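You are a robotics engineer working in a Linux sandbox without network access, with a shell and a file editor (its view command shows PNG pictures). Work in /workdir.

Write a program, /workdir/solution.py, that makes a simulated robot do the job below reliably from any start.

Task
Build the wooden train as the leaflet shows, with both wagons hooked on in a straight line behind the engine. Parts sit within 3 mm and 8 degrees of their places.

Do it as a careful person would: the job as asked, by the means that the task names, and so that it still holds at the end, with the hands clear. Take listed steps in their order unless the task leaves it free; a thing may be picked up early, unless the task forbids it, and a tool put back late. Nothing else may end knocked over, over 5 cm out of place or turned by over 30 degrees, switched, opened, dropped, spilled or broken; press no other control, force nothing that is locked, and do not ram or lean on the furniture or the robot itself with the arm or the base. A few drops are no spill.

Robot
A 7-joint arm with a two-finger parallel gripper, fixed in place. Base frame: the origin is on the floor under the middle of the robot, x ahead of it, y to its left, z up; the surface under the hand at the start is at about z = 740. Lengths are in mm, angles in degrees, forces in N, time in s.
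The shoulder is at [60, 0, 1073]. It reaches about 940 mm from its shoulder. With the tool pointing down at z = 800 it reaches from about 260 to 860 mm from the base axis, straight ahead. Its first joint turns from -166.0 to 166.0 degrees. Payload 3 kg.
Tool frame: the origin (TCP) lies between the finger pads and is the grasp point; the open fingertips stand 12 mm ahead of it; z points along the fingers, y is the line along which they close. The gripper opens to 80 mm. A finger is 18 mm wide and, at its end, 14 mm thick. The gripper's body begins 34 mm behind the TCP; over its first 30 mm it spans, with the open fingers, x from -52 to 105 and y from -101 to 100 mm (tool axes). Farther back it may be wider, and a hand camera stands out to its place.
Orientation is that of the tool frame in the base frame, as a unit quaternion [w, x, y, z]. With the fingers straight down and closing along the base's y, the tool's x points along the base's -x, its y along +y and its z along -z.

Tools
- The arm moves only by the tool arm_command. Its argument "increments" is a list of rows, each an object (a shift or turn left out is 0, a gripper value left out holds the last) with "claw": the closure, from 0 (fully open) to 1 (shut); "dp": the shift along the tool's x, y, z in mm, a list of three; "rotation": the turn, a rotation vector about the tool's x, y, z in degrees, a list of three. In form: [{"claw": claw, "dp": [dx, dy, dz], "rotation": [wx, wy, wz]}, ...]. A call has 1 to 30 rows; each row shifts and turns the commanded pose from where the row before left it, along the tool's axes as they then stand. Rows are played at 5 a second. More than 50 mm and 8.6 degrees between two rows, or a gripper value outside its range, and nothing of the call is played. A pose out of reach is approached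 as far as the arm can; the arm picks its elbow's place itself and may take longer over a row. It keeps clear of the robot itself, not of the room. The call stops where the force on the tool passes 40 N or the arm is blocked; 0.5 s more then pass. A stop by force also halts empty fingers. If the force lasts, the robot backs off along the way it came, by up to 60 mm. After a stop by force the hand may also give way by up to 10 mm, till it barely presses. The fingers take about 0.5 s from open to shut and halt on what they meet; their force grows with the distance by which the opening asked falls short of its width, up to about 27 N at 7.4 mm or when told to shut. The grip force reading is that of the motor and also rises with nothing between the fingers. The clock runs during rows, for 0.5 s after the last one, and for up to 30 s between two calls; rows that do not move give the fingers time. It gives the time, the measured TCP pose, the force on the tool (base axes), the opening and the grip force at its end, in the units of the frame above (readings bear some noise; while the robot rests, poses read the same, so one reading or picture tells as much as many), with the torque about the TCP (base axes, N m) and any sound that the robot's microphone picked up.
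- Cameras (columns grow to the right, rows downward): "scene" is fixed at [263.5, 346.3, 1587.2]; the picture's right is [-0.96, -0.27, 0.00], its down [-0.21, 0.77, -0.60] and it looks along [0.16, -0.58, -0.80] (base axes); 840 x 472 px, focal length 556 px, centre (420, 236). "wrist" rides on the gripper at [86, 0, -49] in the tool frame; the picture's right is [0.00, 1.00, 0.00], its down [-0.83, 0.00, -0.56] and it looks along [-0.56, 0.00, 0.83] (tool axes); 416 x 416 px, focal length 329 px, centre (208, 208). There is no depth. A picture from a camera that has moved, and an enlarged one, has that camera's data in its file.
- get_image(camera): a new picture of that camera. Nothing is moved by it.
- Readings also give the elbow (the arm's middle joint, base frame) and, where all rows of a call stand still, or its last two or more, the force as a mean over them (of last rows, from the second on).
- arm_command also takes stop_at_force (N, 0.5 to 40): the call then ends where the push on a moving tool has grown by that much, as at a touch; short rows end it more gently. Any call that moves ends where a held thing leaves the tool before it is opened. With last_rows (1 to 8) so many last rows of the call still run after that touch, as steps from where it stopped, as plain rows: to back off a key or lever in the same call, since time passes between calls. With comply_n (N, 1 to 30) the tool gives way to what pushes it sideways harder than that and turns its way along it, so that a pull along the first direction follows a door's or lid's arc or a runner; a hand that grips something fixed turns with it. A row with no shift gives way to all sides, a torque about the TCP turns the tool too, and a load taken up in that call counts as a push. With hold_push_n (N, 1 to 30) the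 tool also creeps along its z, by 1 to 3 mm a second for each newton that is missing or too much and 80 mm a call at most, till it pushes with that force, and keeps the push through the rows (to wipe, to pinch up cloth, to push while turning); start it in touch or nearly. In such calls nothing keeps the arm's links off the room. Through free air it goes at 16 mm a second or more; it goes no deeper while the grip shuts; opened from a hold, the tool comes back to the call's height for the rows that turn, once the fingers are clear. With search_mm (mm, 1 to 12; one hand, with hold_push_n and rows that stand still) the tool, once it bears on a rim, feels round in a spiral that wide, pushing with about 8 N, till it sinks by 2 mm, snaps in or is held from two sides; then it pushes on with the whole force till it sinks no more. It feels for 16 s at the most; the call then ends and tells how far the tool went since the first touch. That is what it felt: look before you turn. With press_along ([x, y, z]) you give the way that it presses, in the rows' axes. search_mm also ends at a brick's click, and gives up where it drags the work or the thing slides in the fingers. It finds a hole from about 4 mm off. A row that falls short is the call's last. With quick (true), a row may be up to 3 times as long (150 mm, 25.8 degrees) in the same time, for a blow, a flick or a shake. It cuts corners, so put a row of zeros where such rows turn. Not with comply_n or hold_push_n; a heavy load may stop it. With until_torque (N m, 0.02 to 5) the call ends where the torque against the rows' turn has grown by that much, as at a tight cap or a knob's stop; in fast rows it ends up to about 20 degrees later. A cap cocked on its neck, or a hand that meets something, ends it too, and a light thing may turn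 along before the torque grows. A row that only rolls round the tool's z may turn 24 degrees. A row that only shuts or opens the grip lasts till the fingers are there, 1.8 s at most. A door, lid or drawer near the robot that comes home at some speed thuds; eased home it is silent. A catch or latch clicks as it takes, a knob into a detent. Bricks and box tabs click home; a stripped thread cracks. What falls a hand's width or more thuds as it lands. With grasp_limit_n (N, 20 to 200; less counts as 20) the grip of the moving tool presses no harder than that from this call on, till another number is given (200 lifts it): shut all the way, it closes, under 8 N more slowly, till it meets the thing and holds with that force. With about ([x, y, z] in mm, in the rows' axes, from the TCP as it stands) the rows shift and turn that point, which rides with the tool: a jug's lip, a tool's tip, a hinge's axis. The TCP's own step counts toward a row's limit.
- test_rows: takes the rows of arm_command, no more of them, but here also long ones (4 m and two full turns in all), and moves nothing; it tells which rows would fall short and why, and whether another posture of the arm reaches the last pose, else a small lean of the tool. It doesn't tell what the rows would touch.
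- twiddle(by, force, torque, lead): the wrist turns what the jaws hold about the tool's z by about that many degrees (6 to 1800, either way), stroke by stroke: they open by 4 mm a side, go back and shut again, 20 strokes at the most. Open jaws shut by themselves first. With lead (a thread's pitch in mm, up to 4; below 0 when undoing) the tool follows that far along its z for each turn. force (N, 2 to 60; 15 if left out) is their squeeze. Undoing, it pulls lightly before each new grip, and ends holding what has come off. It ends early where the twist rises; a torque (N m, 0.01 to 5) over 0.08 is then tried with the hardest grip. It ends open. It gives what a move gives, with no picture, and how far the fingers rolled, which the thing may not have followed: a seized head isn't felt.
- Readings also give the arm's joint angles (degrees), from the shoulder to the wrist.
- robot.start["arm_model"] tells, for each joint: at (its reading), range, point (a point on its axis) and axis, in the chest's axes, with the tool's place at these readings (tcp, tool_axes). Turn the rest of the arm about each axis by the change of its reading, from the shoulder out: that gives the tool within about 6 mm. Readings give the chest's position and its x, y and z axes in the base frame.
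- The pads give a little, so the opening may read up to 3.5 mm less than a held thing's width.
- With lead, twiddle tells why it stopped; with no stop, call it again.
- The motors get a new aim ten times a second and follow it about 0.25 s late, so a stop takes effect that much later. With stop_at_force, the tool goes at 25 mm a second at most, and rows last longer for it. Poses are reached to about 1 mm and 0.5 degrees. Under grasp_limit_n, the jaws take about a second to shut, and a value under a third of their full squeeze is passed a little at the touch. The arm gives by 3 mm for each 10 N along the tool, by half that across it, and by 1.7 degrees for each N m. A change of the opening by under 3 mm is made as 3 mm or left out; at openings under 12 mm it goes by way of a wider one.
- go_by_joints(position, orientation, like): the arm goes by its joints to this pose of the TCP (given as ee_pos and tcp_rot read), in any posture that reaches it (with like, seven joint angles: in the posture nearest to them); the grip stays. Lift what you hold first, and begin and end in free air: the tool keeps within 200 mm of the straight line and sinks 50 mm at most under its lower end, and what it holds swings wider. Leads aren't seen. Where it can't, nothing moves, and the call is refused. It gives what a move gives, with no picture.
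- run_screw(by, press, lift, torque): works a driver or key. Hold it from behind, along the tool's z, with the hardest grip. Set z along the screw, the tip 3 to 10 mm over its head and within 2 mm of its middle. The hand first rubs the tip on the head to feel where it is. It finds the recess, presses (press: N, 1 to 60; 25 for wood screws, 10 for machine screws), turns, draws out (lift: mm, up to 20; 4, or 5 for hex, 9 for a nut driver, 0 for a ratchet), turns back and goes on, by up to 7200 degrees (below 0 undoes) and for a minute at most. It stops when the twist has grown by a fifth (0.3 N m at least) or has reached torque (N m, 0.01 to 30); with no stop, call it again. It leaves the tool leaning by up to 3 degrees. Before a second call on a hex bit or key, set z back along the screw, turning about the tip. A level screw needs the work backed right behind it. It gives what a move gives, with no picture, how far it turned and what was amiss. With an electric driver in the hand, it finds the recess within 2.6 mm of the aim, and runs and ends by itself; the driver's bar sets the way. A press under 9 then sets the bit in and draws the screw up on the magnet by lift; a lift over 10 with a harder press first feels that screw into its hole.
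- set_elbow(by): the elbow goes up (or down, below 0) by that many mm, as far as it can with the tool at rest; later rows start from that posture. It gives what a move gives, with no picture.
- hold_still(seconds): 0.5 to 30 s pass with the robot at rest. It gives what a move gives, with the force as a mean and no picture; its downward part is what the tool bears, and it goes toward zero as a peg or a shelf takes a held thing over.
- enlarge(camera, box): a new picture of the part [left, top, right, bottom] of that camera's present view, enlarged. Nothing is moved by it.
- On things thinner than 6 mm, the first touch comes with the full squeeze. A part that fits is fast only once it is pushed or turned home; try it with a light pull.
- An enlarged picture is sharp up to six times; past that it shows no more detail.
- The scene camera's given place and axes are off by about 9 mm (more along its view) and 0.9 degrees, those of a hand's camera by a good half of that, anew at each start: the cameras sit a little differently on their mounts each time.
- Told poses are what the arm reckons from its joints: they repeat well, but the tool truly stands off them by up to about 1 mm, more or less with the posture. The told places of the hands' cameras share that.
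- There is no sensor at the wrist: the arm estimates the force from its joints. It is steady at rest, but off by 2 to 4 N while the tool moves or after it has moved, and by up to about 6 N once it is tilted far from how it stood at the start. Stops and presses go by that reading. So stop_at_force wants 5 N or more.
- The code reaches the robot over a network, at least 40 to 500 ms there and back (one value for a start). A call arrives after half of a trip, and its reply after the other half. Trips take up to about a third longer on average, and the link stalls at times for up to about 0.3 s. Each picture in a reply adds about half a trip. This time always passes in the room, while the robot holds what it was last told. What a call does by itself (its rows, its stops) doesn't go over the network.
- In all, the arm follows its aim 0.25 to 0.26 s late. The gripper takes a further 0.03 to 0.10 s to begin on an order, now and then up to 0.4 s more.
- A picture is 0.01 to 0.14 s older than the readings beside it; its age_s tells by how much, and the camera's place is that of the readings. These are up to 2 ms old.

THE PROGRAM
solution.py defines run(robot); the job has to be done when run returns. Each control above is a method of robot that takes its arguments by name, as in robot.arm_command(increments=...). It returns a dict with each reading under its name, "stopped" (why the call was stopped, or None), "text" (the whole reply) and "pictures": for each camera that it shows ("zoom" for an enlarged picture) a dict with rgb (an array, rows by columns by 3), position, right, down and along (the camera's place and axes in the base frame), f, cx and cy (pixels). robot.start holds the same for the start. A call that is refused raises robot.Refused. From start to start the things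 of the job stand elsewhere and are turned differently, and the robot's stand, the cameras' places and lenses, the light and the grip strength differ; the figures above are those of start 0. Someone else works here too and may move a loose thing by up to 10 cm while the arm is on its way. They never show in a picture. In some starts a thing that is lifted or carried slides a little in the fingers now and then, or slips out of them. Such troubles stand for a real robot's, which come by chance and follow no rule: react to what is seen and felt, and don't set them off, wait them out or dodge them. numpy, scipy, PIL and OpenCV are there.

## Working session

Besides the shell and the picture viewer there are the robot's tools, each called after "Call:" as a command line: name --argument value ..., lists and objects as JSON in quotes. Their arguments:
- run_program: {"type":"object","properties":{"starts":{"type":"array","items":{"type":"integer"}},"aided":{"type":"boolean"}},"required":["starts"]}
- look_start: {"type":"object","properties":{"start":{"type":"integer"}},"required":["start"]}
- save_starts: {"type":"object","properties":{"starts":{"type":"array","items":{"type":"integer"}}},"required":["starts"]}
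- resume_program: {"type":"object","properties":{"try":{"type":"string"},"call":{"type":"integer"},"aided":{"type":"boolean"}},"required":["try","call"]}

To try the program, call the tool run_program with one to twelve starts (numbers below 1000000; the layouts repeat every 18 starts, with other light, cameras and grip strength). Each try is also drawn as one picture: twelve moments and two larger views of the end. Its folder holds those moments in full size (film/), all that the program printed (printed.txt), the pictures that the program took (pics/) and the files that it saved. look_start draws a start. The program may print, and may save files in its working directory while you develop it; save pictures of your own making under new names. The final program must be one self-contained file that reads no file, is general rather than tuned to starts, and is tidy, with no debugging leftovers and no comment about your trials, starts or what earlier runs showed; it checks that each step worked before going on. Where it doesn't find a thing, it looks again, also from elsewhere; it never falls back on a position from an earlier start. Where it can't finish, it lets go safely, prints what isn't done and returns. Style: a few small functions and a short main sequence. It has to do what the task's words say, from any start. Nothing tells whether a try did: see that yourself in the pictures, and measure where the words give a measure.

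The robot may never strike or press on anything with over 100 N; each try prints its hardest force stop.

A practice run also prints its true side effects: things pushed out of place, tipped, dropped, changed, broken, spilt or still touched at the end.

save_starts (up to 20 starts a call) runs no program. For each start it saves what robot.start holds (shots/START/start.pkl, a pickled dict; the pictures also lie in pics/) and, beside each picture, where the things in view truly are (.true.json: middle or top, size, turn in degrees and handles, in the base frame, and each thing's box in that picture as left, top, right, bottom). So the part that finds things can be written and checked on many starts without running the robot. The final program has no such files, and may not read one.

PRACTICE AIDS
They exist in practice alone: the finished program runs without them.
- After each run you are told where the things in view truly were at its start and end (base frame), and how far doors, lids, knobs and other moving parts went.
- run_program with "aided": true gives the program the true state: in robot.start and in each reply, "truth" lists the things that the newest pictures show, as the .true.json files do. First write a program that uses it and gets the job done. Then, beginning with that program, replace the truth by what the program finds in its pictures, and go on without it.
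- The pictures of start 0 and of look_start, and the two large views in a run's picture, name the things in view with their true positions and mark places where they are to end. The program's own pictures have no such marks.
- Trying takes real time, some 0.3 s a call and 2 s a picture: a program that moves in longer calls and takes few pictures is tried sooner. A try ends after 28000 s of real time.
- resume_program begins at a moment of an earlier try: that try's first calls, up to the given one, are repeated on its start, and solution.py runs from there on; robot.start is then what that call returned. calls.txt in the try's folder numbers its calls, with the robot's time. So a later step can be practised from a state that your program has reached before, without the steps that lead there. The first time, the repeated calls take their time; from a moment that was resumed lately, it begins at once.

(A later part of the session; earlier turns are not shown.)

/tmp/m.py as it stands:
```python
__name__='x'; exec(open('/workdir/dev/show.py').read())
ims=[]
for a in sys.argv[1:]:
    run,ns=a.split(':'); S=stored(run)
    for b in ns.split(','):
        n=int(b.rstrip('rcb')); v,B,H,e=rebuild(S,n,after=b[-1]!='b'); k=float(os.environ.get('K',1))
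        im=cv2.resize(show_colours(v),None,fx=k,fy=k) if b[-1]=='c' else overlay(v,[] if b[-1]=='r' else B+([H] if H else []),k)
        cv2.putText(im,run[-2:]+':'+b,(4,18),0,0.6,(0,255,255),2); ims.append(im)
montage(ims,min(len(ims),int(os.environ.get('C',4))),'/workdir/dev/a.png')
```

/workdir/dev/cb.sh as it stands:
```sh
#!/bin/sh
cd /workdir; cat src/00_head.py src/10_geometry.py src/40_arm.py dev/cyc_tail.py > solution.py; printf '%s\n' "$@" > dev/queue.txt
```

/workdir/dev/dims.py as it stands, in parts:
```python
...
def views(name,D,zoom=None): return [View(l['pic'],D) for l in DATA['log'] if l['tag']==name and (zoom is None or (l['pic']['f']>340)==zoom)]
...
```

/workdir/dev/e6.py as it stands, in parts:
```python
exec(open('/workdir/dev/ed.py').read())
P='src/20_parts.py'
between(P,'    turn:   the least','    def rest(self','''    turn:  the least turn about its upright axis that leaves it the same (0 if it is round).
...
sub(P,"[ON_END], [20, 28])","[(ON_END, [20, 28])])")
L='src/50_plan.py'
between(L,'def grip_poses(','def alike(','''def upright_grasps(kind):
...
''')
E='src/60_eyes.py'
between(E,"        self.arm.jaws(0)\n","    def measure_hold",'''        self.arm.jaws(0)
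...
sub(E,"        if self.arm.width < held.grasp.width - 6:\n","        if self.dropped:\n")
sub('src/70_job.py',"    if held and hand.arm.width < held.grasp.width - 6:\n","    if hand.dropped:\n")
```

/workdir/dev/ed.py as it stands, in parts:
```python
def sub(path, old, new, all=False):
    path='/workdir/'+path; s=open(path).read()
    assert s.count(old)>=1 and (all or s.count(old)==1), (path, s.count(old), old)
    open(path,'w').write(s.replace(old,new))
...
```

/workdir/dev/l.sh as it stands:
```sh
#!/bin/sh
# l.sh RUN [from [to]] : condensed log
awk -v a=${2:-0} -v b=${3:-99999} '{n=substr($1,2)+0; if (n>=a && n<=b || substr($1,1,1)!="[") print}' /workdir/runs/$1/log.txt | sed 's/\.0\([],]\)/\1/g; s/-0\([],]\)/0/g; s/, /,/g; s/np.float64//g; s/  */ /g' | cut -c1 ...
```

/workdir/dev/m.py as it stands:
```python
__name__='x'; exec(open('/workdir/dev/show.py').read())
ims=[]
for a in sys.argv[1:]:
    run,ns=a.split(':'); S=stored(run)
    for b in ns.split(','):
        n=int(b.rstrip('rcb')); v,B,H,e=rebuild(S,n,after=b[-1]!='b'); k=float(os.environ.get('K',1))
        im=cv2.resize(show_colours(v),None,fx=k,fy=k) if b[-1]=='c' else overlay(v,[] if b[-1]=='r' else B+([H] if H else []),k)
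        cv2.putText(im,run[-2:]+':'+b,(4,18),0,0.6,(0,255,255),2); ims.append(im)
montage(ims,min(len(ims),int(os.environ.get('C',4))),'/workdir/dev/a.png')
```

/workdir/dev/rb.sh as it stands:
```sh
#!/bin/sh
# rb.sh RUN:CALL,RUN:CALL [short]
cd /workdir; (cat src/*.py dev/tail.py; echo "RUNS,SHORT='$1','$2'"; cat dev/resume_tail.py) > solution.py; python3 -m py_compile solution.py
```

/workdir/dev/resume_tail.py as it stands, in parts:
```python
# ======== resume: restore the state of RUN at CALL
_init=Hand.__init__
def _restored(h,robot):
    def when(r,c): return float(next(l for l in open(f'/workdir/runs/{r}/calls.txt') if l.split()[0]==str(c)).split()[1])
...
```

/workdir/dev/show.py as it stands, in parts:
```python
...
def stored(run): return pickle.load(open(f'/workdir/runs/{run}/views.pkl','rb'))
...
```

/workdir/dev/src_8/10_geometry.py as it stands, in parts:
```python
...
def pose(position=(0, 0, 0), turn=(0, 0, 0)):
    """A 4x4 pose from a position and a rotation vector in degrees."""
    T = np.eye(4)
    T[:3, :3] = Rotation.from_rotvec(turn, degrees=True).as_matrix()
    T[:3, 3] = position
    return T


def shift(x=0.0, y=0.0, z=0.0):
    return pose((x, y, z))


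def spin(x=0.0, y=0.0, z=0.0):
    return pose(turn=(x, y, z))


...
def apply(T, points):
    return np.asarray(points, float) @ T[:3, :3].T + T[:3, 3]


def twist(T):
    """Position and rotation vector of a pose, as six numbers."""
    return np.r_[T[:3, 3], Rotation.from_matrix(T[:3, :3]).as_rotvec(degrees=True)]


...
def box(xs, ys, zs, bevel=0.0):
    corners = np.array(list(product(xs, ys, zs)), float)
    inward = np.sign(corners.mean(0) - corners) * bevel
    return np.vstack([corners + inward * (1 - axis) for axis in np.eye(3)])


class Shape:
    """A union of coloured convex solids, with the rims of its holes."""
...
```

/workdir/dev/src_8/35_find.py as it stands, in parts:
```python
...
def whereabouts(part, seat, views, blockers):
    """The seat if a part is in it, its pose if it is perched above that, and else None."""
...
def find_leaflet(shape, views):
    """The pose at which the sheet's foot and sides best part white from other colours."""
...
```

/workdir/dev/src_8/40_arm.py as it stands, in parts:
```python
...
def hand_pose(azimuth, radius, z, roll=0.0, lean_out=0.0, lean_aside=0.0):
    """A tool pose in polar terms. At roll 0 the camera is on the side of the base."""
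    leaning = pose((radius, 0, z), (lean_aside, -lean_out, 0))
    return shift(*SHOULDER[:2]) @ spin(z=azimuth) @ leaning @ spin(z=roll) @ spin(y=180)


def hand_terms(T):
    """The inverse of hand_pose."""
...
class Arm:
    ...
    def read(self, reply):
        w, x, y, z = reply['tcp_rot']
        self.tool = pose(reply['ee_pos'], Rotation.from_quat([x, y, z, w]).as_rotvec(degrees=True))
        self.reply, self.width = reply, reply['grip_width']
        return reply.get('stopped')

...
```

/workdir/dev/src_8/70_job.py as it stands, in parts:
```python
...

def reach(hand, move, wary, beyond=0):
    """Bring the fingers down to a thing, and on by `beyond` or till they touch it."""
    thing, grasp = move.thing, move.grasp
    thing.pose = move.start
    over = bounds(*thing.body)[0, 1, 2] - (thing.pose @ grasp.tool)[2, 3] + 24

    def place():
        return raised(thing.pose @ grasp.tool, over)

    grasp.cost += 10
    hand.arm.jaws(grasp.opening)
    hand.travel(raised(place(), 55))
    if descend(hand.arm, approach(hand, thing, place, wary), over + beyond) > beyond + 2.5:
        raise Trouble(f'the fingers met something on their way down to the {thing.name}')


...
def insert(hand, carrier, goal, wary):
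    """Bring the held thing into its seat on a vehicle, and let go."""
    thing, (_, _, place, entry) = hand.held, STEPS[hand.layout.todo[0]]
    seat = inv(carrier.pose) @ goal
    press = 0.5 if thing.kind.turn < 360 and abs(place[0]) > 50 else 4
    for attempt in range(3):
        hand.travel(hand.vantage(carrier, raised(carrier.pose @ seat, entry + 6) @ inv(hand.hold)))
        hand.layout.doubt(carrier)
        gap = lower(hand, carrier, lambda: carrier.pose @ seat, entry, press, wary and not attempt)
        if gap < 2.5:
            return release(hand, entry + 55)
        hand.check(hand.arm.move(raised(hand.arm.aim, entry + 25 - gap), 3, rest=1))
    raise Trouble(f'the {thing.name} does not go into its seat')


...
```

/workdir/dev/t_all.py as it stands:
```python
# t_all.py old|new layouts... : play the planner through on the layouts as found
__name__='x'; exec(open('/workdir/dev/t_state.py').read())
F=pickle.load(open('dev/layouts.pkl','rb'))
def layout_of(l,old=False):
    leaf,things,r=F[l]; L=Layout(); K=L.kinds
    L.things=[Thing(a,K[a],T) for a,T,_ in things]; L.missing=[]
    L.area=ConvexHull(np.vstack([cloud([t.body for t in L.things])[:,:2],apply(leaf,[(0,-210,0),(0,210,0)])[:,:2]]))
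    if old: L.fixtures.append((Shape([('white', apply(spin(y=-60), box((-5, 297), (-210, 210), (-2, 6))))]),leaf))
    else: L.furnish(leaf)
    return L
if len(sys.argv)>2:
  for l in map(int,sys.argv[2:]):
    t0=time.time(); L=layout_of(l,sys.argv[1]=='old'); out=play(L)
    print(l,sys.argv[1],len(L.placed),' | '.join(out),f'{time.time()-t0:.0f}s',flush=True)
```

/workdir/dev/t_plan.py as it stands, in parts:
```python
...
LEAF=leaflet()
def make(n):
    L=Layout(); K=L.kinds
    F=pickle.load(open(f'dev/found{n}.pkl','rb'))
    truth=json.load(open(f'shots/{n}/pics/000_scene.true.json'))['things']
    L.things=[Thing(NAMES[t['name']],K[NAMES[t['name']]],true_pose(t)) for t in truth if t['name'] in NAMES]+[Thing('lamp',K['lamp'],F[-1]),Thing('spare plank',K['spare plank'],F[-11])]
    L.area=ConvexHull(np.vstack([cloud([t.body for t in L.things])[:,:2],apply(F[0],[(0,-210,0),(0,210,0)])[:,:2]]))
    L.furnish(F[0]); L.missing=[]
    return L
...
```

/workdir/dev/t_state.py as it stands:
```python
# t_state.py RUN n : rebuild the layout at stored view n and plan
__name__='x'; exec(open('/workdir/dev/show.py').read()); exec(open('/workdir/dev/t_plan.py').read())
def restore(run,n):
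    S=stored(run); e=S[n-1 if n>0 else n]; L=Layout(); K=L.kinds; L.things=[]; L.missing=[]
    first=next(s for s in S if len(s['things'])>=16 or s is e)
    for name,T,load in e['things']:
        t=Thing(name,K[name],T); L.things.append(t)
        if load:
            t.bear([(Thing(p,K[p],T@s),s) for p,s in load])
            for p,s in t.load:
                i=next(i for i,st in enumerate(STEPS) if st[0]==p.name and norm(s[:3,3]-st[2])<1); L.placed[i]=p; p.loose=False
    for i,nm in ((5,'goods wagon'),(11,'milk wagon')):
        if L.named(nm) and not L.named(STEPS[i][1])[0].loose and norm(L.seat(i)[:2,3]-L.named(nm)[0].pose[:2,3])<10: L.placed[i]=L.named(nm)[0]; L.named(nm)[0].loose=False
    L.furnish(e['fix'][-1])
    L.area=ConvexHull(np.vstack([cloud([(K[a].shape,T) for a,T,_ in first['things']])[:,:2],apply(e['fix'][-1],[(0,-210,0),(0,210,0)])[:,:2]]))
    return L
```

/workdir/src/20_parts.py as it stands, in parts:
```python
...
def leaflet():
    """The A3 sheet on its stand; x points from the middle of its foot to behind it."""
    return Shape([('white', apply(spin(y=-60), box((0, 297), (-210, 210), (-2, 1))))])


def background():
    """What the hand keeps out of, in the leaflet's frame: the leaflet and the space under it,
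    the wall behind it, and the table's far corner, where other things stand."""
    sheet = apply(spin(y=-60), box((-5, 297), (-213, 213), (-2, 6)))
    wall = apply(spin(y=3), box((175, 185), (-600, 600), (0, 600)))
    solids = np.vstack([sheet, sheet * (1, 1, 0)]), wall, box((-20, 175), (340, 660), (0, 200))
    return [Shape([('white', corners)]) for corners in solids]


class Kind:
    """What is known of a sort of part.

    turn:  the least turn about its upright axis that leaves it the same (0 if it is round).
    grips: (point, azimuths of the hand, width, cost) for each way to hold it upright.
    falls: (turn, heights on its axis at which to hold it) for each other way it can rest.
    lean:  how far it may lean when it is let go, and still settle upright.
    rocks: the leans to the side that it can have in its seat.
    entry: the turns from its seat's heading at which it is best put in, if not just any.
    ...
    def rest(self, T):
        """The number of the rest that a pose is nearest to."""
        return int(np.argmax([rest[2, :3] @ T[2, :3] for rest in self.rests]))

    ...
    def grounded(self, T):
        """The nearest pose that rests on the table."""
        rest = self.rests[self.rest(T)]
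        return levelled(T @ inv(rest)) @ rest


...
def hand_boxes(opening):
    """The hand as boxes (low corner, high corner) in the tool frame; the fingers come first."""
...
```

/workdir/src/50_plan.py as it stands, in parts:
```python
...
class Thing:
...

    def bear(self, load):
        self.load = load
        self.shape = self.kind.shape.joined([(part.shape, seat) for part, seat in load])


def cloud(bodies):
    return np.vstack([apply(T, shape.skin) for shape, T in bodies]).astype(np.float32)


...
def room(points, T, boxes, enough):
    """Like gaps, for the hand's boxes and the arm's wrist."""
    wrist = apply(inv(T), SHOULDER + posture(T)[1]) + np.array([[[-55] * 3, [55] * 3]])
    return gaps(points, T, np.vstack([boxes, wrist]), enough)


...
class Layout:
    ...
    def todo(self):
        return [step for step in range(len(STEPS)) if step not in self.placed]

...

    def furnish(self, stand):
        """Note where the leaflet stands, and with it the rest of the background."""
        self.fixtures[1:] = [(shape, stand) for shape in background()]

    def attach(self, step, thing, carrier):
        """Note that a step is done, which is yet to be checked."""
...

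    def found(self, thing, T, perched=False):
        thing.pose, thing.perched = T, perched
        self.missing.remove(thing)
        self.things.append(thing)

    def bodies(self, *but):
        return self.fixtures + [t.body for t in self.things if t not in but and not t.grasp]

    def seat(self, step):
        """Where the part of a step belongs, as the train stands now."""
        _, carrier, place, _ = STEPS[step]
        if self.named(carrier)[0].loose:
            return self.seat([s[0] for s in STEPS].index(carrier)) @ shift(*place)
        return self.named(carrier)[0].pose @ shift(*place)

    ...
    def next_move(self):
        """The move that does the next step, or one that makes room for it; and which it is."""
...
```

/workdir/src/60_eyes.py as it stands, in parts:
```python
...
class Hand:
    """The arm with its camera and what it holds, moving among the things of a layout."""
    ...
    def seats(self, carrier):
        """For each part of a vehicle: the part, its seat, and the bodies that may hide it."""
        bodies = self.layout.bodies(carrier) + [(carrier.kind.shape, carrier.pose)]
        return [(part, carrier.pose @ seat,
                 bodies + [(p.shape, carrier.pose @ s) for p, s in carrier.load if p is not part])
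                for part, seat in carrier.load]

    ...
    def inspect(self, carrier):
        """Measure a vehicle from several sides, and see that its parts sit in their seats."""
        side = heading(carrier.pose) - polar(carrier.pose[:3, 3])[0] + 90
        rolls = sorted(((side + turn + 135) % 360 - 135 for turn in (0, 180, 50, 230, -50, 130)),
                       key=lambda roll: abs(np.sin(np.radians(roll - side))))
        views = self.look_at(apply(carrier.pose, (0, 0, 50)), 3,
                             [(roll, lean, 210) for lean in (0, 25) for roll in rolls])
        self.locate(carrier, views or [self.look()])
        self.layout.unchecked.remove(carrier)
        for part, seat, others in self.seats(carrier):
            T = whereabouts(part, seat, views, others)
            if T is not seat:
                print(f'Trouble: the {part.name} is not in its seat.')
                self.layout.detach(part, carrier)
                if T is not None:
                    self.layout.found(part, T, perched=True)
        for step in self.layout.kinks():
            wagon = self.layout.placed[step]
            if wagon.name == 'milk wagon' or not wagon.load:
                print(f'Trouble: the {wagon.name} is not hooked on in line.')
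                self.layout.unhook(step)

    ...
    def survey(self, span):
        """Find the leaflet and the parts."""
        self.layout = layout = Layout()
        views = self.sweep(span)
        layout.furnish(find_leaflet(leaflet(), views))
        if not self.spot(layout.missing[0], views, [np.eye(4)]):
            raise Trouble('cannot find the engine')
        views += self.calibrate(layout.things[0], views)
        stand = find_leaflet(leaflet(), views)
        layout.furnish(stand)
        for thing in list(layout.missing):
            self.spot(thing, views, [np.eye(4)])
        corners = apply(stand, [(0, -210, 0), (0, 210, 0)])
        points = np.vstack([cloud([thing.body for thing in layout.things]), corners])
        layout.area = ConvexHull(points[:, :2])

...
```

```bash
cd /workdir; cat > /tmp/e.py <<'E'
exec(open('/workdir/dev/ed.py').read())
sub('src/70_job.py','''        if gap < 2.5:
''','''        if gap < (7 if thing.kind.turn == 360 else 2.5):
''')
sub('src/50_plan.py','''    def bear(self, load):
''','''    def buries(self, part):
        """Does a part of the load lie under another one, which thus vouches for it?"""
        x, _, z = dict(self.load)[part][:3, 3]
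        return any(seat[2, 3] > z and abs(seat[0, 3] - x) < 38 for _, seat in self.load)

    def bear(self, load):
''')
sub('src/60_eyes.py','''        for part, seat, others in self.seats(carrier):
            T = whereabouts(part, seat, views, others)
''','''        for part, seat, others in reversed(self.seats(carrier)):
            T = seat if carrier.buries(part) else whereabouts(part, seat, views, others)
''')
E
python3 /tmp/e.py; cat /tmp/all_* | sort -n -s -k1,1 | cut -c1-260 | awk '$1>5 && $1<9 || $1>15'; cat > /tmp/t5.py <<'E'
import sys; sys.argv=sys.argv[:1]
exec(open('/workdir/dev/t_all.py').read())
for l in range(18):
    L=layout_of(l); leaf=L.fixtures[-1][1]
    P=[(t.name,apply(inv(leaf),t.pose[:3,3])[:2].round().tolist()) for t in L.things]
    print(l,[p for p in P if p[1][0]>-150 and p[1][1]>230])
E
timeout 100 python3 /tmp/t5.py; grep -n "inspected" dev/tail.py | cut -c1-400
```

```text
6 new 16 PUSH boiler 122 t24/24 r0 l0 | PUSH boiler 108 t24/24 r0 l0 | boiler 144 t24/24 | dome 36 t0/0 | PARK yellow ring 4 t0/0 r0 l0 | PARK churn 10 t0/0 r0 l0 | PARK orange block 70 t12/12 r0 l0 67s
6 old 16 boiler 64 t24/24 | dome 36 t0/0 | PARK yellow ring 4 t0/0 r0 l0 | PARK churn 10 t0/0 r0 l0 | PARK orange block 70 t12/12 r0 l0 46s
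7 new 16 PARK engine 0 t0/0 r0 l0 | PARK chimney 6 t0/0 r0 l0 | dome 41 t0/0 | PARK white ring 26 t0/0 r0 l0 | goods wagon 65 t24/24 | PARK lamp 6 t0/0 r0 l0 24s
7 old 16 PARK engine 0 t0/0 r0 l0 | PARK chimney 6 t0/0 r0 l0 | dome 41 t0/0 | PARK white ring 26 t0/0 r0 l0 | goods wagon 65 t24/24 | PARK lamp 6 t0/0 r0 l0 41s
8 new 2 PARK cab 34 t12/12 r0 l0 | TROUBLE no way roof 16s
8 old 16 PARK cab 34 t12/12 r0 l0 | dome 35 t0/0 | PARK orange block 67 t12/12 r0 l0 | PARK yellow ring 6 t0/0 r0 l0 | teal block 28 t12/12 24s
16 new 16 PARK teal block 7 t0/0 r0 l0 | goods wagon 25 t12/12 | PARK churn 10 t0/0 r0 l0 41s
16 old 16 PARK teal block 7 t0/0 r0 l0 | goods wagon 25 t12/12 | PARK churn 10 t0/0 r0 l0 43s
17 new 0 TROUBLE no way boiler 11s
17 old 16 boiler 25 t12/12 | dome 63 t12/12 | PARK orange block 68 t24/24 r0 l0 | goods wagon 68 t24/24 | PARK lamp 6 t0/0 r0 l0 45s
0 [('spare plank', [-147.0, 330.0])]
1 []
2 [('spare plank', [-64.0, 232.0])]
3 [('chimney', [-123.0, 355.0])]
4 [('spare plank', [-148.0, 299.0])]
5 []
6 [('boiler', [-35.0, 318.0]), ('spare plank', [-140.0, 318.0])]
7 [('dome', [-52.0, 240.0])]
8 [('spare plank', [-142.0, 372.0]), ('roof', [-45.0, 343.0]), ('chimney', [-82.0, 470.0])]
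9 []
10 [('dome', [-100.0, 298.0])]
11 []
12 [('spare plank', [-149.0, 358.0]), ('cab', [-46.0, 313.0])]
13 [('spare plank', [-136.0, 414.0]), ('cab', [-28.0, 296.0])]
14 []
15 []
16 []
17 [('boiler', [14.0, 284.0]), ('spare plank', [-134.0, 395.0]), ('chimney', [-74.0, 283.0])]
55:_wrap(Hand,'inspect',lambda r,c,h,t:_log('  inspected',_N[0],', '.join(_prs)),lambda *a:_prs.clear())
```

```bash
cd /workdir; cat > /tmp/e.py <<'E'
exec(open('/workdir/dev/ed.py').read())
s=open('src/20_parts.py').read()
a=s.index('def background():'); b=s.index('class Kind:')
s=s[:a]+'''def background(stand):
    """The bodies round a leaflet: the table's far corner, where other things stand, the wall,
    and the leaflet itself with the space under it."""
    sheet = apply(spin(y=-60), box((-5, 297), (-213, 213), (-2, 6)))
    return [(Space(box((0, 250), (120, 440), (0, 200))), stand @ spin(z=45) @ shift(260)),
            (Space(apply(spin(y=3), box((175, 185), (-600, 600), (0, 600)))), stand),
            (Shape([('white', np.vstack([sheet, sheet * (1, 1, 0)]))]), stand)]


'''+s[b:]
open('src/20_parts.py','w').write(s)
s=open('src/10_geometry.py').read()
s=s.rstrip('\n')+'''


class Space(Shape):
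    """Room that the hand keeps out of, but that hides nothing."""

    def __init__(self, corners):
        super().__init__([('table', corners)])
        self.corners = []
'''
open('src/10_geometry.py','w').write(s)
sub('src/50_plan.py','''    def furnish(self, stand):
        """Note where the leaflet stands, and with it the rest of the background."""
        self.fixtures[1:] = [(shape, stand) for shape in background()]

''','')
sub('src/50_plan.py','''    def found(self, thing, T, perched=False):
        thing.pose, thing.perched = T, perched
        self.missing.remove(thing)
        self.things.append(thing)
''','''    def found(self, thing, T, perched=False):
        """Note where a thing is. The corner that is kept out of begins well beyond it."""
        thing.pose, thing.perched = T, perched
        self.missing.remove(thing)
        self.things.append(thing)
        corner, where = self.fixtures[1]
        self.fixtures[1] = corner, where @ shift(max(0, (inv(where) @ T)[0, 3] + 130))
''')
sub('src/60_eyes.py','layout.furnish(find_leaflet(leaflet(), views))','layout.fixtures[1:] = background(find_leaflet(leaflet(), views))')
sub('src/60_eyes.py','layout.furnish(stand)','layout.fixtures[1:] = background(stand)')
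FUR='''def furnish(L,leaf,things=()):
    L.fixtures[1:]=background(leaf); sp,w=L.fixtures[1]
    L.fixtures[1]=sp,w@shift(max(0,max((inv(w)@T)[0,3]+130 for T in [t.pose for t in L.things]+[x[1] for x in things])))
'''
sub('dev/resume_tail.py',"L.furnish(e['fix'][-1])","furnish(L,e['fix'][-1],first['things'])")
sub('dev/resume_tail.py',"_init=Hand.__init__\n",FUR+"_init=Hand.__init__\n")
sub('dev/t_state.py',"L.furnish(e['fix'][-1])","furnish(L,e['fix'][-1],first['things'])")
sub('dev/t_plan.py',"L.furnish(F[0])","furnish(L,F[0])")
sub('dev/t_plan.py',"def make(n):",FUR+"def make(n):")
sub('dev/t_all.py',"L.furnish(leaf)","furnish(L,leaf)")
E
python3 /tmp/e.py; head -5 src/20_parts.py; export OMP_NUM_THREADS=1 OPENBLAS_NUM_THREADS=1; mkdir -p /tmp/old; mv /tmp/all_old* /tmp/old/; rm /tmp/all_new*
(timeout 550 python3 dev/t_all.py new 6 8 12 0 2 3 4 5 1 > /tmp/all_a.txt 2>&1 &) ; timeout 550 python3 dev/t_all.py new 17 13 7 10 9 11 14 15 16 > /tmp/all_b.txt 2>&1; sleep 20; cat /tmp/old/* /tmp/all_* | sed 's/ [0-9]*s$//; s/ old / /; s/ new / /' | sort -n -s -k1,1 | uniq -u | cut -c1-260
```

```text
def bounds(shape, T=np.eye(4)):
    """The box round a shape at the pose T."""
    corners = apply(T, np.vstack(shape.corners))
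2 16 boiler 23 t12/12 | PARK churn 10 t0/0 r0 l0 | goods wagon 26 t12/12 | PARK orange block 51 t12/12 r0 l0 | PARK churn 10 t0/0 r0 l0
2 16 boiler 29 t12/12 | PARK churn 10 t0/0 r0 l0 | goods wagon 26 t12/12 | PARK orange block 51 t12/12 r0 l0 | PARK churn 10 t0/0 r0 l0
3 16 PARK engine 0 t0/0 r0 l0 | cab 28 t12/12 | PARK white ring 25 t0/0 r0 l0 | PARK orange block 56 t0/0 r0 l0 | teal block 31 t12/12
3 16 PARK engine 0 t0/0 r0 l0 | cab 28 t12/12 | PARK white ring 25 t0/0 r0 l0 | PARK orange block 56 t0/0 r0 l0
15 16 PARK churn 10 t0/0 r0 l0 | PARK lamp 7 t0/0 r0 l0 | orange block 49 t0/0
15 16 PARK churn 10 t0/0 r0 l0 | PARK lamp 7 t0/0 r0 l0 | orange block 54 t0/0
```

```bash
cd /workdir; W=175 dev/l.sh 085_start98 300 520 | grep -E "MOVE|TROUBLE" | cut -c1-170; cat dev/t_fall.py | head -40
```

```text
[301 t725] TROUBLE the fingers met something on their way down to the chimney v116 [0.83] [0.94]
[310 t743] MOVE 3 chimney PARK cost 692 grip [-7,3,25] 48 p13 a0 from [-6,666,757,57,-23,-35] to [10,601,757,-62,-20,37]
[314 t782] TROUBLE the arm stopped: stopped in row 3: the force on the tool passed its limit at 40 N (the readings are from after the stop); the commanded pose is now the
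[323 t798] MOVE 3 chimney PARK cost 695 grip [-7,2,27] 47 p13 a0 from [-6,665,757,41,-32,-28] to [10,603,757,-77,-10,41]
[327 t836] TROUBLE the arm stopped: stopped in row 5: the force on the tool passed its limit at 54 N (the readings are from after the stop); the commanded pose is now the
[336 t852] MOVE 3 chimney PARK cost 701 grip [-7,0,24] 47 p13 a0 from [-6,668,757,71,-13,-40] to [10,602,757,-47,-29,30]
[342 t895] TROUBLE the fingers met something on their way down to the chimney v129 [0.8] [0.92]
[351 t913] MOVE 3 chimney PARK cost 703 grip [-7,3,25] 48 p13 a0 from [-6,666,757,57,-23,-35] to [10,601,757,-62,-20,37]
[370 t978] TROUBLE the chimney is not where it was v139 [0.27] [0.27]
[384 t1013] MOVE 3 chimney PARK cost 48 grip [-5,0,42] 24 p13 a0 from [10,617,757,38,-37,-29] to [5,597,782,90,0 36]
[403 t1046] MOVE 3 chimney seat cost 2 grip [0,0,37] 24 p13 a0 from [5,597,777,15,0,0] to [-10,457,833,8,0,0
[430 t1097] MOVE 4 dome PARK cost 639 grip [-4,0,21] 22 p13 a0 from [0 428,755,-80,1,-6] to [6,586,755,92,0 6]
[450 t1151] MOVE 4 dome PARK cost 95 grip [-6,0,31] 22 p13 a0 from [5,585,757,93,-1,24] to [6,599,771,60,-32,-54]
[470 t1183] MOVE 4 dome seat cost 35 grip [0,0,26] 22 p13 a0 from [5,597,766,105,0 0] to [-14,463,822,102,0,0]
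[496 t1231] MOVE 5 orange block PARK cost 67 grip [0,0,16] 72 p13 a0 from [-28,570,756,158,11,-5] to [-3,565,756,90,0 -12]
[514 t1264] MOVE 5 yellow ring PARK cost 6 grip [0,0,16] 34 p13 a0 from [-38,577,756,7,0,0] to [2,370,756,0,0,0]
__name__='x'; exec(open('/workdir/dev/t_plan.py').read())
ims=[]
for n,name,rest,until in eval(sys.argv[2]):
    rng=np.random.default_rng([int(sys.argv[1]),n,rest]); step=[s[0] for s in STEPS].index(name); L=make(n); play(L,max(until,step)); t0=time.time()
    if until>step:
        t=L.placed[step]; L.detach(t,L.named(STEPS[step][1])[0]); L.found(t,np.eye(4))
    t=L.named(name)[0]; P=cloud(L.bodies(t)); c=L.named('engine')[0].pose[:2,3]
    while True:
        p=c+rng.normal(0,130,2); t.pose=pose((*p,740),(0,0,rng.uniform(0,360)))@shift(*-apply(t.kind.rests[rest],t.shape.centre)[:2])@t.kind.rests[rest]
        if cKDTree(P[:,:2]).query(cloud([t.body])[:,:2])[0].min()>3 and L.outside(p[None])[0]<20: break
    im=draw_layout(L); cv2.circle(im,(int(350-(p[1]-L.area.points.mean(0)[1])*.6),int(300-(p[0]-L.area.points.mean(0)[0])*.6)),22,(255,0,255))
    spots=len(list(islice(L.spots(t,()),8))); pk=best_move(t,None,P).cost
    out=play(L,step+1 if name!='churn' else 15,True)
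    print(n,name,rest,round(polar(p)[1]),f'spots {spots} pick {pk:.0f}',' | '.join(out[:6]),f'{time.time()-t0:.0f}s',flush=True)
    if 'TROUBLE' in out[-1]: ims.append(im[100:500,50:650])
if ims: montage(ims,min(2,len(ims)),f'dev/f{sys.argv[1]}.png')
```

```bash
cd /workdir; cat > /tmp/t6.py <<'E'
import sys; A=sys.argv[1:]; sys.argv=sys.argv[:1]
exec(open('/workdir/dev/t_all.py').read())
S=stored('085_start98')
for call in map(int,A):
    n=[e['n'] for e in S if e['call']>call][0]
    L=restore('085_start98',n); t0=time.time()
    print(call,n,L.todo[:1],[(t.name,twist(t.pose).round().tolist()) for t in L.things if t.kind.rest(t.pose)])
    T=hand_pose(6,599,771,60,-32,-54); print('old pose room',room(cloud(L.fixtures[1:2]),T,hand_boxes(35),50).round().min())
    try:
      for it in range(5):
        m,final=L.next_move(); t=m.thing
        if not m.grasp: print('no way'); break
        print('  ',t.name,final,round(m.cost),m.grasp.width,hand_terms(m.start@m.grasp.tool).round(),hand_terms(m.goal@m.grasp.tool).round(),f'{time.time()-t0:.0f}s',flush=True)
        t.pose=t.kind.grounded(m.goal)
        if final: break
    except Trouble as e: print(e)
E
export OMP_NUM_THREADS=1 OPENBLAS_NUM_THREADS=1; (timeout 400 python3 /tmp/t6.py 255 > /tmp/o1 2>&1 &); timeout 400 python3 /tmp/t6.py 430 450; sleep 10; cat /tmp/o1
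```

```text
430 163 [4] [('dome', [491.0, -24.0, 751.0, -76.0, 65.0, 76.0])]
old pose room -51.0
   dome False 661 22 [ -0. 428. 755. -80.   1.  -6.] [  6. 586. 755.  92.  -0.   6.] 16s
   dome False 112 22 [  5. 587. 757.  93.  -1.  24.] [  5. 358. 771.  45. -45. -44.] 23s
   dome True 39 22 [  4. 355. 766. 105.  -0.   0.] [-14. 463. 822. 102.   0.   0.] 24s
450 170 [4] [('dome', [638.0, 86.0, 751.0, 63.0, 73.0, -63.0])]
old pose room -51.0
   dome False 112 22 [  5. 585. 757.  93.  -1.  24.] [  5. 358. 771.  45. -45. -44.] 7s
   dome True 39 22 [  4. 355. 766. 105.  -0.   0.] [-14. 463. 822. 102.   0.   0.] 8s
255 103 [3] [('dome', [491.0, -24.0, 751.0, -76.0, 65.0, 76.0]), ('chimney', [745.0, -77.0, 747.0, -107.0, 23.0, 120.0])]
old pose room -51.0
   chimney False 97 0 [ -5. 653. 773. -50.  16. -18.] [ -2. 583. 773. -52.  15. -19.] 5s
   chimney False 571 24 [ -3. 582. 756. -22.   2.  -1.] [  5. 587. 756.  94.  -0.   2.] 19s
   chimney False 59 24 [  5. 587. 757.  94.  -2.  23.] [  6. 596. 781. 105.  15. -58.] 20s
   chimney True 2 24 [  5. 597. 777.  15.   0.   0.] [-10. 457. 833.   8.   0.  -0.] 21s
```

```bash
cd /workdir; dev/rb.sh 085_start98:242 5; sed -n '240,243p' runs/085_start98/calls.txt
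```

```text
240 474.8 s arm_command
241 475.0 s get_image
242 481.1 s arm_command
243 484.3 s arm_command
```

Call:
resume_program --try "085_start98" --call 241

```text
start 98: the program ran to its end; ended at 733 s after 110 calls; force stops 0; side effects: none; picture: runs/086_start98/film.png
truly, at the start (base frame, mm): toy engine middle [510.0, -129.0, 787.0], turned -92.0 degrees; red boiler block middle [398.0, 8.0, 760.0], turned -143.0 degrees; black chimney middle [598.0, 173.0, 762.0], turned -175.0 degrees; yellow steam dome middle [477.0, 67.0, 757.0], turned 82.0 degrees; yellow cab block middle [639.0, -98.0, 762.0], turned 92.0 degrees; black cab roof middle [638.0, 47.0, 748.0], turned 84.0 degrees; goods wagon middle [516.0, -529.0, 788.0], turned -129.0 degrees; orange long block middle [564.0, -265.0, 751.0], turned -141.0 degrees; white round block middle [610.0, -175.0, 751.0], turned 113.0 degrees; teal long block middle [291.0, -218.0, 751.0], turned 32.0 degrees; yellow round block middle [513.0, -357.0, 751.0], turned 35.0 degrees; green plank middle [368.0, -107.0, 746.0], turned 135.0 degrees; milk wagon middle [356.0, -454.0, 767.0], turned -73.0 degrees; toy milk churn middle [394.0, -236.0, 763.0], turned -85.0 degrees; toy milk churn middle [268.0, -507.0, 763.0], turned 61.0 degrees; toy milk churn middle [643.0, -354.0, 763.0], turned 2.0 degrees
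truly, at the end (base frame, mm): toy engine middle [510.0, -126.0, 787.0], turned -91.0 degrees; red boiler block middle [511.0, -92.0, 790.0], turned 91.0 degrees; black chimney middle [728.0, -68.0, 750.0], turned 66.0 degrees; yellow steam dome middle [489.0, -7.0, 751.0], turned 9.0 degrees; goods wagon middle [516.0, -529.0, 788.0], turned -129.0 degrees; white round block middle [610.0, -175.0, 751.0], turned 113.0 degrees; teal long block middle [291.0, -218.0, 751.0], turned 32.0 degrees; green plank middle [368.0, -107.0, 746.0], turned 135.0 degrees; milk wagon middle [356.0, -454.0, 767.0], turned -73.0 degrees; toy milk churn middle [268.0, -507.0, 763.0], turned 61.0 degrees; toy engine front wheel middle [511.0, -75.0, 757.0], turned to -7.4 degrees (shut 0.0, open 360.0); peg holder middle [540.0, 75.0, 748.0], turned -90.0 degrees; leaflet middle [782.0, -302.0, 873.0], turned -89.0 degrees; pen middle [819.0, 252.0, 815.0], turned 91.0 degrees; pen middle [796.0, 265.0, 815.0], turned 29.0 degrees; pencil middle [848.0, 265.0, 829.0], turned 150.0 degrees
truly, parts that move: toy engine front wheel turns from 0 (shut) to 360 (open) degrees: -7.4 at the start, -7.4 to -7.4 on the way, -7.4 at the end
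Trouble: the chimney is not in its seat.
Trouble: the fingers met something on their way down to the chimney.
Trouble: the fingers met something on their way down to the chimney.
Trouble: the fingers met something on their way down to the chimney.
Trouble: the fingers met something on their way down to the chimney.
Trouble: the fingers met something on their way down to the chimney.
Trouble: the fingers met something on their way down to the chimney.
Not done: chimney, dome.
done 3 real 179 cpu 36 ['chimney gone', '3:the fingers met something on their way down to the', '3:the fingers met something on their way down to the', '3:the fingers met something on their way down to the', '3:the fingers met something on their way down to the', '3:the fingers met something on their way down to the', '3:the fingers met something on their way down to the']
[]
```

```bash
cd /workdir; W=175 dev/l.sh 086_start98 | grep -v "travel\|jaws" | head -50; python3 - <<'E'
import pickle
S=pickle.load(open('/workdir/runs/086_start98/views.pkl','rb')); print([(e['n'],e['call']) for e in S])
E
```

```text
[8 t497] locate engine v[1,2,3] [-0.3,0.1,0.2,0.1,0,0.1] sup/ov [(0.67,0.72),(0.41,0.65)] sh 1.00
[8 t497] ASTRAY chimney False
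[8 t497] inspected 3 chimne 0.07,roof 0.85,boiler 0.94
[15 t517] find chimney 3 [(0.87,745,-77,747,154,1),(0,484,-146,747,82,1)]
[22 t537] find chimney 3 [(0.82,745,-77,747,155,1),(0.57,714,-66,785,179,2),(0.57,714,-66,785,-1,2)]
[28 t559] locate engine v[10,11,12] [0,-0.1,0,0 -0.1,0] sup/ov [(0.73,0.88),(0.48,0.79)] sh 1.00
[28 t559] inspected 12 roof 0.84,boiler 0.93
[28 t559] MOVE 3 chimney DRAG cost 85 grip [-21,-5,43] 0 p13 a0 from [-5,653,773,-50,15,-18] to [-2,583,773,-53,15,-19]
[31 t570] locate chimney v[13] [0.3,-0.5,0.5,-0.7,0 0.1] sup/ov [(0.81,0.9)] sh 1.00
[31 t570] strangers [[1137,-205,750]]
[32 t572] close [22.9,-0.3,50.3,-0.3,0,-0.6] err [-0.3,0.3,-0.4,0,0 0.2]
[33 t572] locate chimney v[13,14] [-0.1,-0.4,0.3,0.1,0 0 sup/ov [(0.9,0.76)] sh 1.00
[34 t575] descend 20.0 TOUCH 8.6 fix [0.3,0.3,-0.3,0.1,0,0.1] err [-4.1,0.8,-7.6,0 0 0.1] F [-1.3,-1.4,1.8]
[34 t575] TROUBLE the fingers met something on their way down to the chimney v14 [0.9] [0.76]
[35 t577] move [-35.8,0 -80.4,0,0,0] err [-0.9,-0.1,0.5,0 0 0.1] F [-0.5,-1.1,2.4] 
[43 t592] MOVE 3 chimney DRAG cost 102 grip [-21,-5,43] 0 p13 a0 from [-5,652,773,-50,16,-18] to [-2,582,773,-52,15,-19]
[46 t602] locate chimney v[18] [0,0.7,-1.2,0.2,0 0 sup/ov [(0.84,0.91)] sh 1.00
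[47 t604] close [21.2,0.1,51,0.1,0,0.2] err [0 -1,0,-0.1,0.1,-0.1]
[48 t604] locate chimney v[18,19] [0.2,0 -0.1,-0.1,0 0] sup/ov [(0.87,0.76)] sh 1.00
[49 t607] descend 20.0 TOUCH 9.4 fix [0,0 0.2,0 0,-0.1] err [-3.7,0.1,-8.5,-0.1,0.1,0] F [-0.7,-0.9,1.4]
[49 t607] TROUBLE the fingers met something on their way down to the chimney v19 [0.87] [0.76]
[50 t609] move [-35.5,0 -79.9,0,0 0] err [-0.1,-0.6,0.5,-0.1,0.1,0] F [-1.4,0.9,0.5] 
[58 t624] MOVE 3 chimney DRAG cost 92 grip [-21,0 44] 0 p13 a0 from [-5,651,773,-19,23,-8] to [-2,567,773,-22,22,-9]
[61 t633] locate chimney v[23] [0.2,0.1,0.4,-0.2,0 0] sup/ov [(0.9,0.92)] sh 1.00
[62 t635] close [22.8,-0.2,50.2,-0.1,0,-0.2] err [0 -0.7,-0.1,0.1,-0.1,0.2]
[63 t635] locate chimney v[23,24] [0.3,0,-0.3,0.2,0,0 sup/ov [(0.69,0.89)] sh 1.00
[64 t638] descend 20.0 TOUCH 9.1 fix [-0.1,0.1,0.4,0.1,0 0.2] err [-4,-0.5,-8.2,0,-0.1,0 F [-0.9,2.8,2.3]
[64 t638] TROUBLE the fingers met something on their way down to the chimney v24 [0.69] [0.89]
[65 t640] move [-35.8,0,-80.3,0 0 0] err [0,-0.5,-0.2,0,-0.1,0 F [-1.1,0,-0.1] 
[73 t654] MOVE 3 chimney DRAG cost 114 grip [-21,-5,43] 0 p13 a0 from [-5,653,773,-50,15,-18] to [-2,583,773,-52,15,-19]
[76 t664] locate chimney v[28] [0.2,-0.3,-0.9,0,0 0 sup/ov [(0.86,0.91)] sh 1.00
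[77 t666] close [21.9,0.7,50.7,0,0,0] err [-0.7,-1,0,0 -0.1,-0.1]
[78 t666] locate chimney v[28,29] [0 -0.1,0.1,0.1,0 0 sup/ov [(0.9,0.75)] sh 1.00
[79 t668] descend 20.0 TOUCH 9.4 fix [0.1,0.1,-0.1,0,0,0] err [-4.7,-0.7,-8.2,0.1,-0.1,-0.2] F [-1.3,-0.4,1.1]
[79 t668] TROUBLE the fingers met something on their way down to the chimney v29 [0.9] [0.75]
[80 t671] move [-35.5,0 -79.8,0,0,0] err [-0.2,-1,0.3,0.1,-0.1,-0.2] F [-0.4,-0.4,-1.3] 
[88 t685] MOVE 3 chimney DRAG cost 119 grip [-21,0 44] 0 p13 a0 from [-5,651,773,-20,23,-8] to [-3,581,773,-22,22,-9]
[91 t694] locate chimney v[33] [0.2,0.5,-0.1,0.1,0 0 sup/ov [(0.89,0.92)] sh 1.00
[92 t697] close [22.4,-0.4,50.5,0,0,0.1] err [-0.5,-0.6,0,-0.2,0,-0.2]
[93 t697] locate chimney v[33,34] [0 0,0,0.1,0,0 sup/ov [(0.65,0.91)] sh 1.00
[94 t699] descend 20.0 TOUCH 8.9 fix [0,0,0 0,0 0.1] err [-3.4,-0.4,-8.2,0 0.1,0.2] F [-0.4,-0.9,1.9]
[94 t699] TROUBLE the fingers met something on their way down to the chimney v34 [0.65] [0.91]
[95 t701] move [-35.7,0,-80.3,0 0,0] err [0.2,-0.2,0.3,0 0.1,0.2] F [-0.3,0.5,-0.5] 
[103 t716] MOVE 3 chimney DRAG cost 121 grip [-21,-5,43] 0 p13 a0 from [-5,654,773,-50,15,-18] to [-2,584,773,-53,15,-19]
[106 t726] locate chimney v[38] [0.2,-0.3,-0.6,-0.1,0 0] sup/ov [(0.84,0.92)] sh 1.00
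[107 t728] close [22.1,0.5,50.6,0 0,-0.1] err [0.3,-0.7,0 -0.1,0.1,0]
[108 t728] locate chimney v[38,39] [0.3,0,-0.2,0,0 0] sup/ov [(0.88,0.75)] sh 1.00
[109 t730] descend 20.0 TOUCH 8.9 fix [0 0.1,0.3,0,0,0] err [-3.3,0.8,-8.2,0,0,0 F [-1.4,-1,0.5]
[109 t730] TROUBLE the fingers met something on their way down to the chimney v39 [0.88] [0.75]
[110 t732] move [-35.8,0 -80.5,0 0 0 err [0 -0.4,-0.5,-0.1,0.1,0] F [-0.4,-2.6,0.1] 
[(1, 4), (2, 6), (3, 8), (4, 11), (5, 13), (6, 15), (7, 17), (8, 19), (9, 22), (10, 24), (11, 26), (12, 28), (13, 31), (14, 33), (15, 39), (16, 41), (17, 43), (18, 46), (19, 48), (20, 54), (21, 56), (22, 58), (23, 61), (24, 63), (25, 69), (26, 71), (27, 73), (28, 76), (29, 78), (30, 84), (31, 86), (32, 88), (33, 91), (34, 93), (35, 99), (36, 101), (37, 103), (38, 106), (39, 108)]
```

```bash
cd /workdir; K=1.4 C=3 timeout 100 python3 dev/m.py 086_start98:9,14,24
```

```text
(no output)
```

View /workdir/dev/a.png

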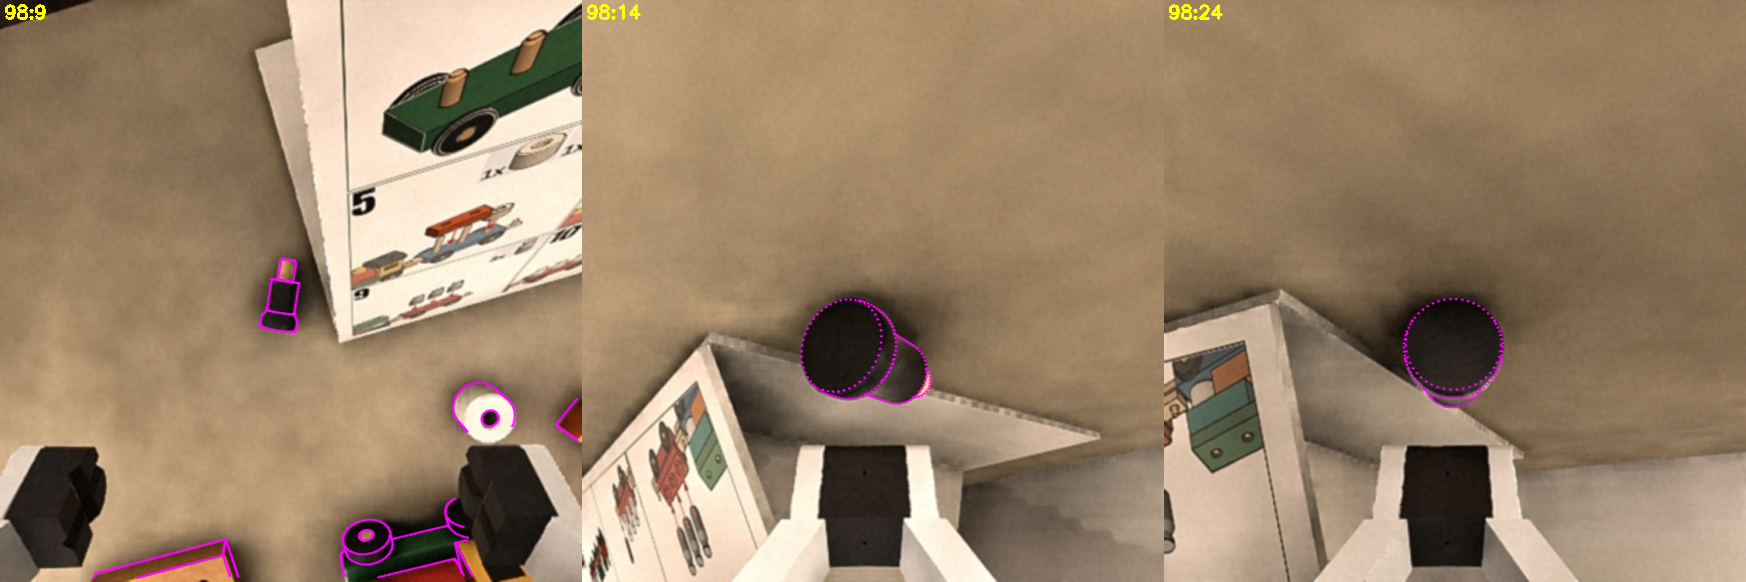

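```bash
cd /workdir; cat > /tmp/e.py <<'E'
exec(open('/workdir/dev/ed.py').read())
sub('src/70_job.py','''def reach(hand, move, wary, beyond=0):
    """Bring the fingers down to a thing, and on by `beyond` or till they touch it."""''','''def reach(hand, move, wary, leeway=0):
    """Bring the fingers down to a thing; with a leeway, till they touch it at about that height."""''')
sub('src/70_job.py','over + beyond) > beyond + 2.5:','over + leeway) > 2 * leeway + 2.5:')
E
python3 /tmp/e.py;  dev/rb.sh 085_start98:242 5
```

```text
(no output)
```

Call:
resume_program --try "085_start98" --call 241

```text
start 98: the program ran to its end; ended at 905 s after 152 calls; force stops 0; side effects: none; picture: runs/087_start98/film.png
truly, at the start (base frame, mm): toy engine middle [510.0, -129.0, 787.0], turned -92.0 degrees; red boiler block middle [398.0, 8.0, 760.0], turned -143.0 degrees; black chimney middle [598.0, 173.0, 762.0], turned -175.0 degrees; yellow steam dome middle [477.0, 67.0, 757.0], turned 82.0 degrees; yellow cab block middle [639.0, -98.0, 762.0], turned 92.0 degrees; black cab roof middle [638.0, 47.0, 748.0], turned 84.0 degrees; goods wagon middle [516.0, -529.0, 788.0], turned -129.0 degrees; orange long block middle [564.0, -265.0, 751.0], turned -141.0 degrees; white round block middle [610.0, -175.0, 751.0], turned 113.0 degrees; teal long block middle [291.0, -218.0, 751.0], turned 32.0 degrees; yellow round block middle [513.0, -357.0, 751.0], turned 35.0 degrees; green plank middle [368.0, -107.0, 746.0], turned 135.0 degrees; milk wagon middle [356.0, -454.0, 767.0], turned -73.0 degrees; toy milk churn middle [394.0, -236.0, 763.0], turned -85.0 degrees; toy milk churn middle [268.0, -507.0, 763.0], turned 61.0 degrees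; toy milk churn middle [643.0, -354.0, 763.0], turned 2.0 degrees
truly, at the end (base frame, mm): toy engine middle [510.0, -126.0, 787.0], turned -91.0 degrees; red boiler block middle [511.0, -92.0, 790.0], turned 91.0 degrees; black chimney middle [739.0, -70.0, 750.0], turned 71.0 degrees; yellow steam dome middle [489.0, -7.0, 751.0], turned 9.0 degrees; yellow cab block middle [510.0, -149.0, 792.0], turned 88.0 degrees; black cab roof middle [510.0, -149.0, 821.0], turned 87.0 degrees; orange long block middle [564.0, -265.0, 751.0], turned -141.0 degrees; white round block middle [610.0, -175.0, 751.0], turned 113.0 degrees; teal long block middle [291.0, -218.0, 751.0], turned 32.0 degrees; green plank middle [368.0, -107.0, 746.0], turned 135.0 degrees; toy milk churn middle [394.0, -236.0, 763.0], turned -85.0 degrees; toy engine front wheel middle [511.0, -75.0, 757.0], turned to -7.4 degrees (shut 0.0, open 360.0); toy engine rear wheel middle [510.0, -149.0, 757.0], turned to 3.7 degrees (shut 0.0, open 360.0); peg holder middle [540.0, 75.0, 748.0], turned -90.0 degrees; leaflet middle [782.0, -302.0, 873.0], turned -89.0 degrees; pen middle [819.0, 252.0, 815.0], turned 91.0 degrees
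truly, parts that move: toy engine rear wheel turns from 0 (shut) to 360 (open) degrees: 3.7 at the start, 3.7 to 3.7 on the way, 3.7 at the end; toy engine front wheel turns from 0 (shut) to 360 (open) degrees: -7.4 at the start, -7.4 to -7.4 on the way, -7.4 at the end
Trouble: the chimney is not in its seat.
Trouble: no way to move the chimney.
Trouble: no way to move the chimney.
Trouble: no way to move the chimney.
Trouble: no way to move the chimney.
Trouble: no way to move the chimney.
Trouble: no way to move the chimney.
Not done: chimney, dome.
done 3 real 295 cpu 53 ['chimney gone', '3:no way to move the chimney', '3:no way to move the chimney', '3:no way to move the chimney', '3:no way to move the chimney', '3:no way to move the chimney', '3:no way to move the chimney']
[]
```

```bash
cd /workdir; W=175 dev/l.sh 087_start98 | grep -v "travel\|jaws" | sed -n 8,32p; python3 - <<'E'
import pickle
S=pickle.load(open('/workdir/runs/087_start98/views.pkl','rb')); print([(e['n'],e['call']) for e in S][12:26])
E
K=1.2 C=3 timeout 100 python3 dev/m.py 087_start98:14,15,16,17,18,19
```

```text
[28 t558] MOVE 3 chimney DRAG cost 93 grip [-21,-5,43] 0 p13 a0 from [-5,653,773,-50,16,-18] to [-2,583,773,-52,15,-19]
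[31 t570] locate chimney v[13] [0.4,0,0.6,-0.1,0 0] sup/ov [(0.85,0.92)] sh 1.00
[31 t570] strangers [[1146,-207,750]]
[32 t573] close [22.9,-0.4,50.3,-0.1,0,-0.1] err [0.2,0 0.3,0.1,-0.2,0.2]
[33 t573] locate chimney v[13,14] [-0.2,-0.2,0.2,0.1,0 0 sup/ov [(0.88,0.79)] sh 1.00
[34 t575] descend 20.0 TOUCH 8.3 fix [0.2,0.1,-0.3,0,0,0] err [-2.8,0.3,-7.9,0,-0.2,0.1] F [-0.7,-1.3,1.2]
[34 t575] LOST chimney
[36 t583] move [-46.1,0.3,-101.2,0 0,0] err [2.5,-1,3,0.1,0.5,-0.1] F [-2.3,-1.3,1.1] 
[44 t600] find chimney 3 [(0.85,750,-79,747,155,1),(0.61,712,-70,740,0,0),(0.57,710,-64,740,-1,0)]
[51 t620] find chimney 3 [(0.84,750,-78,747,157,1),(0.61,718,-67,785,-140,2),(0.6,718,-67,785,40,2)]
[51 t620] MOVE 3 chimney DRAG cost 118 grip [-21,-5,43] 0 p13 a0 from [-5,658,773,-48,16,-18] to [-3,587,773,-51,15,-19]
[55 t637] locate chimney v[21] [0.1,-0.9,0.6,-1.5,0 0.2] sup/ov [(0.86,0.9)] sh 1.00
[55 t637] strangers [[1152,-203,750]]
[56 t639] close [22.9,-0.5,50.1,-0.6,0,-1.4] err [-0.7,0.2,0.1,0.1,-0.1,0.2]
[57 t639] locate chimney v[21,22] [0.1,-0.1,0,0 0 0] sup/ov [(0.87,0.77)] sh 1.00
[58 t642] descend 20.0 TOUCH 9.4 fix [0.1,0,0,0 0,0 err [-5,0.5,-8.1,0.1,-0.1,0.2] F [-0.4,-0.5,3.2]
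[58 t642] LOST chimney
[60 t650] move [-45.7,0.4,-101.2,0 0,0] err [2.8,-1.2,2.3,0.1,0.3,-0.2] F [-0.9,-0.8,1.3] 
[68 t668] find chimney 3 [(0.89,759,-80,747,159,1),(0.64,726,-67,785,39,2),(0.64,726,-67,785,-140,2)]
[75 t688] find chimney 3 [(0.86,759,-79,747,159,1),(0.63,728,-67,785,7,2),(0.63,728,-67,785,-173,2)]
[82 t715] locate chimney v[29,30,31] [0.5,-0.5,-0.2,-0.4,0 0] sup/ov [(0.79,0.91)] sh 0.95
[82 t715] TROUBLE no way to move the chimney v31 [0.79] [0.91]
[96 t753] locate chimney v[35,36,37] [0.1,0,0,-0.2,0 0] sup/ov [(0.87,0.92)] sh 0.97
[96 t753] TROUBLE no way to move the chimney v37 [0.87] [0.92]
[110 t791] locate chimney v[41,42,43] [0 -0.2,0.1,0,0 0 sup/ov [(0.83,0.9)] sh 0.97
[(13, 31), (14, 33), (15, 40), (16, 42), (17, 44), (18, 46), (19, 48), (20, 51), (21, 55), (22, 57), (23, 64), (24, 66), (25, 68), (26, 70)]
```

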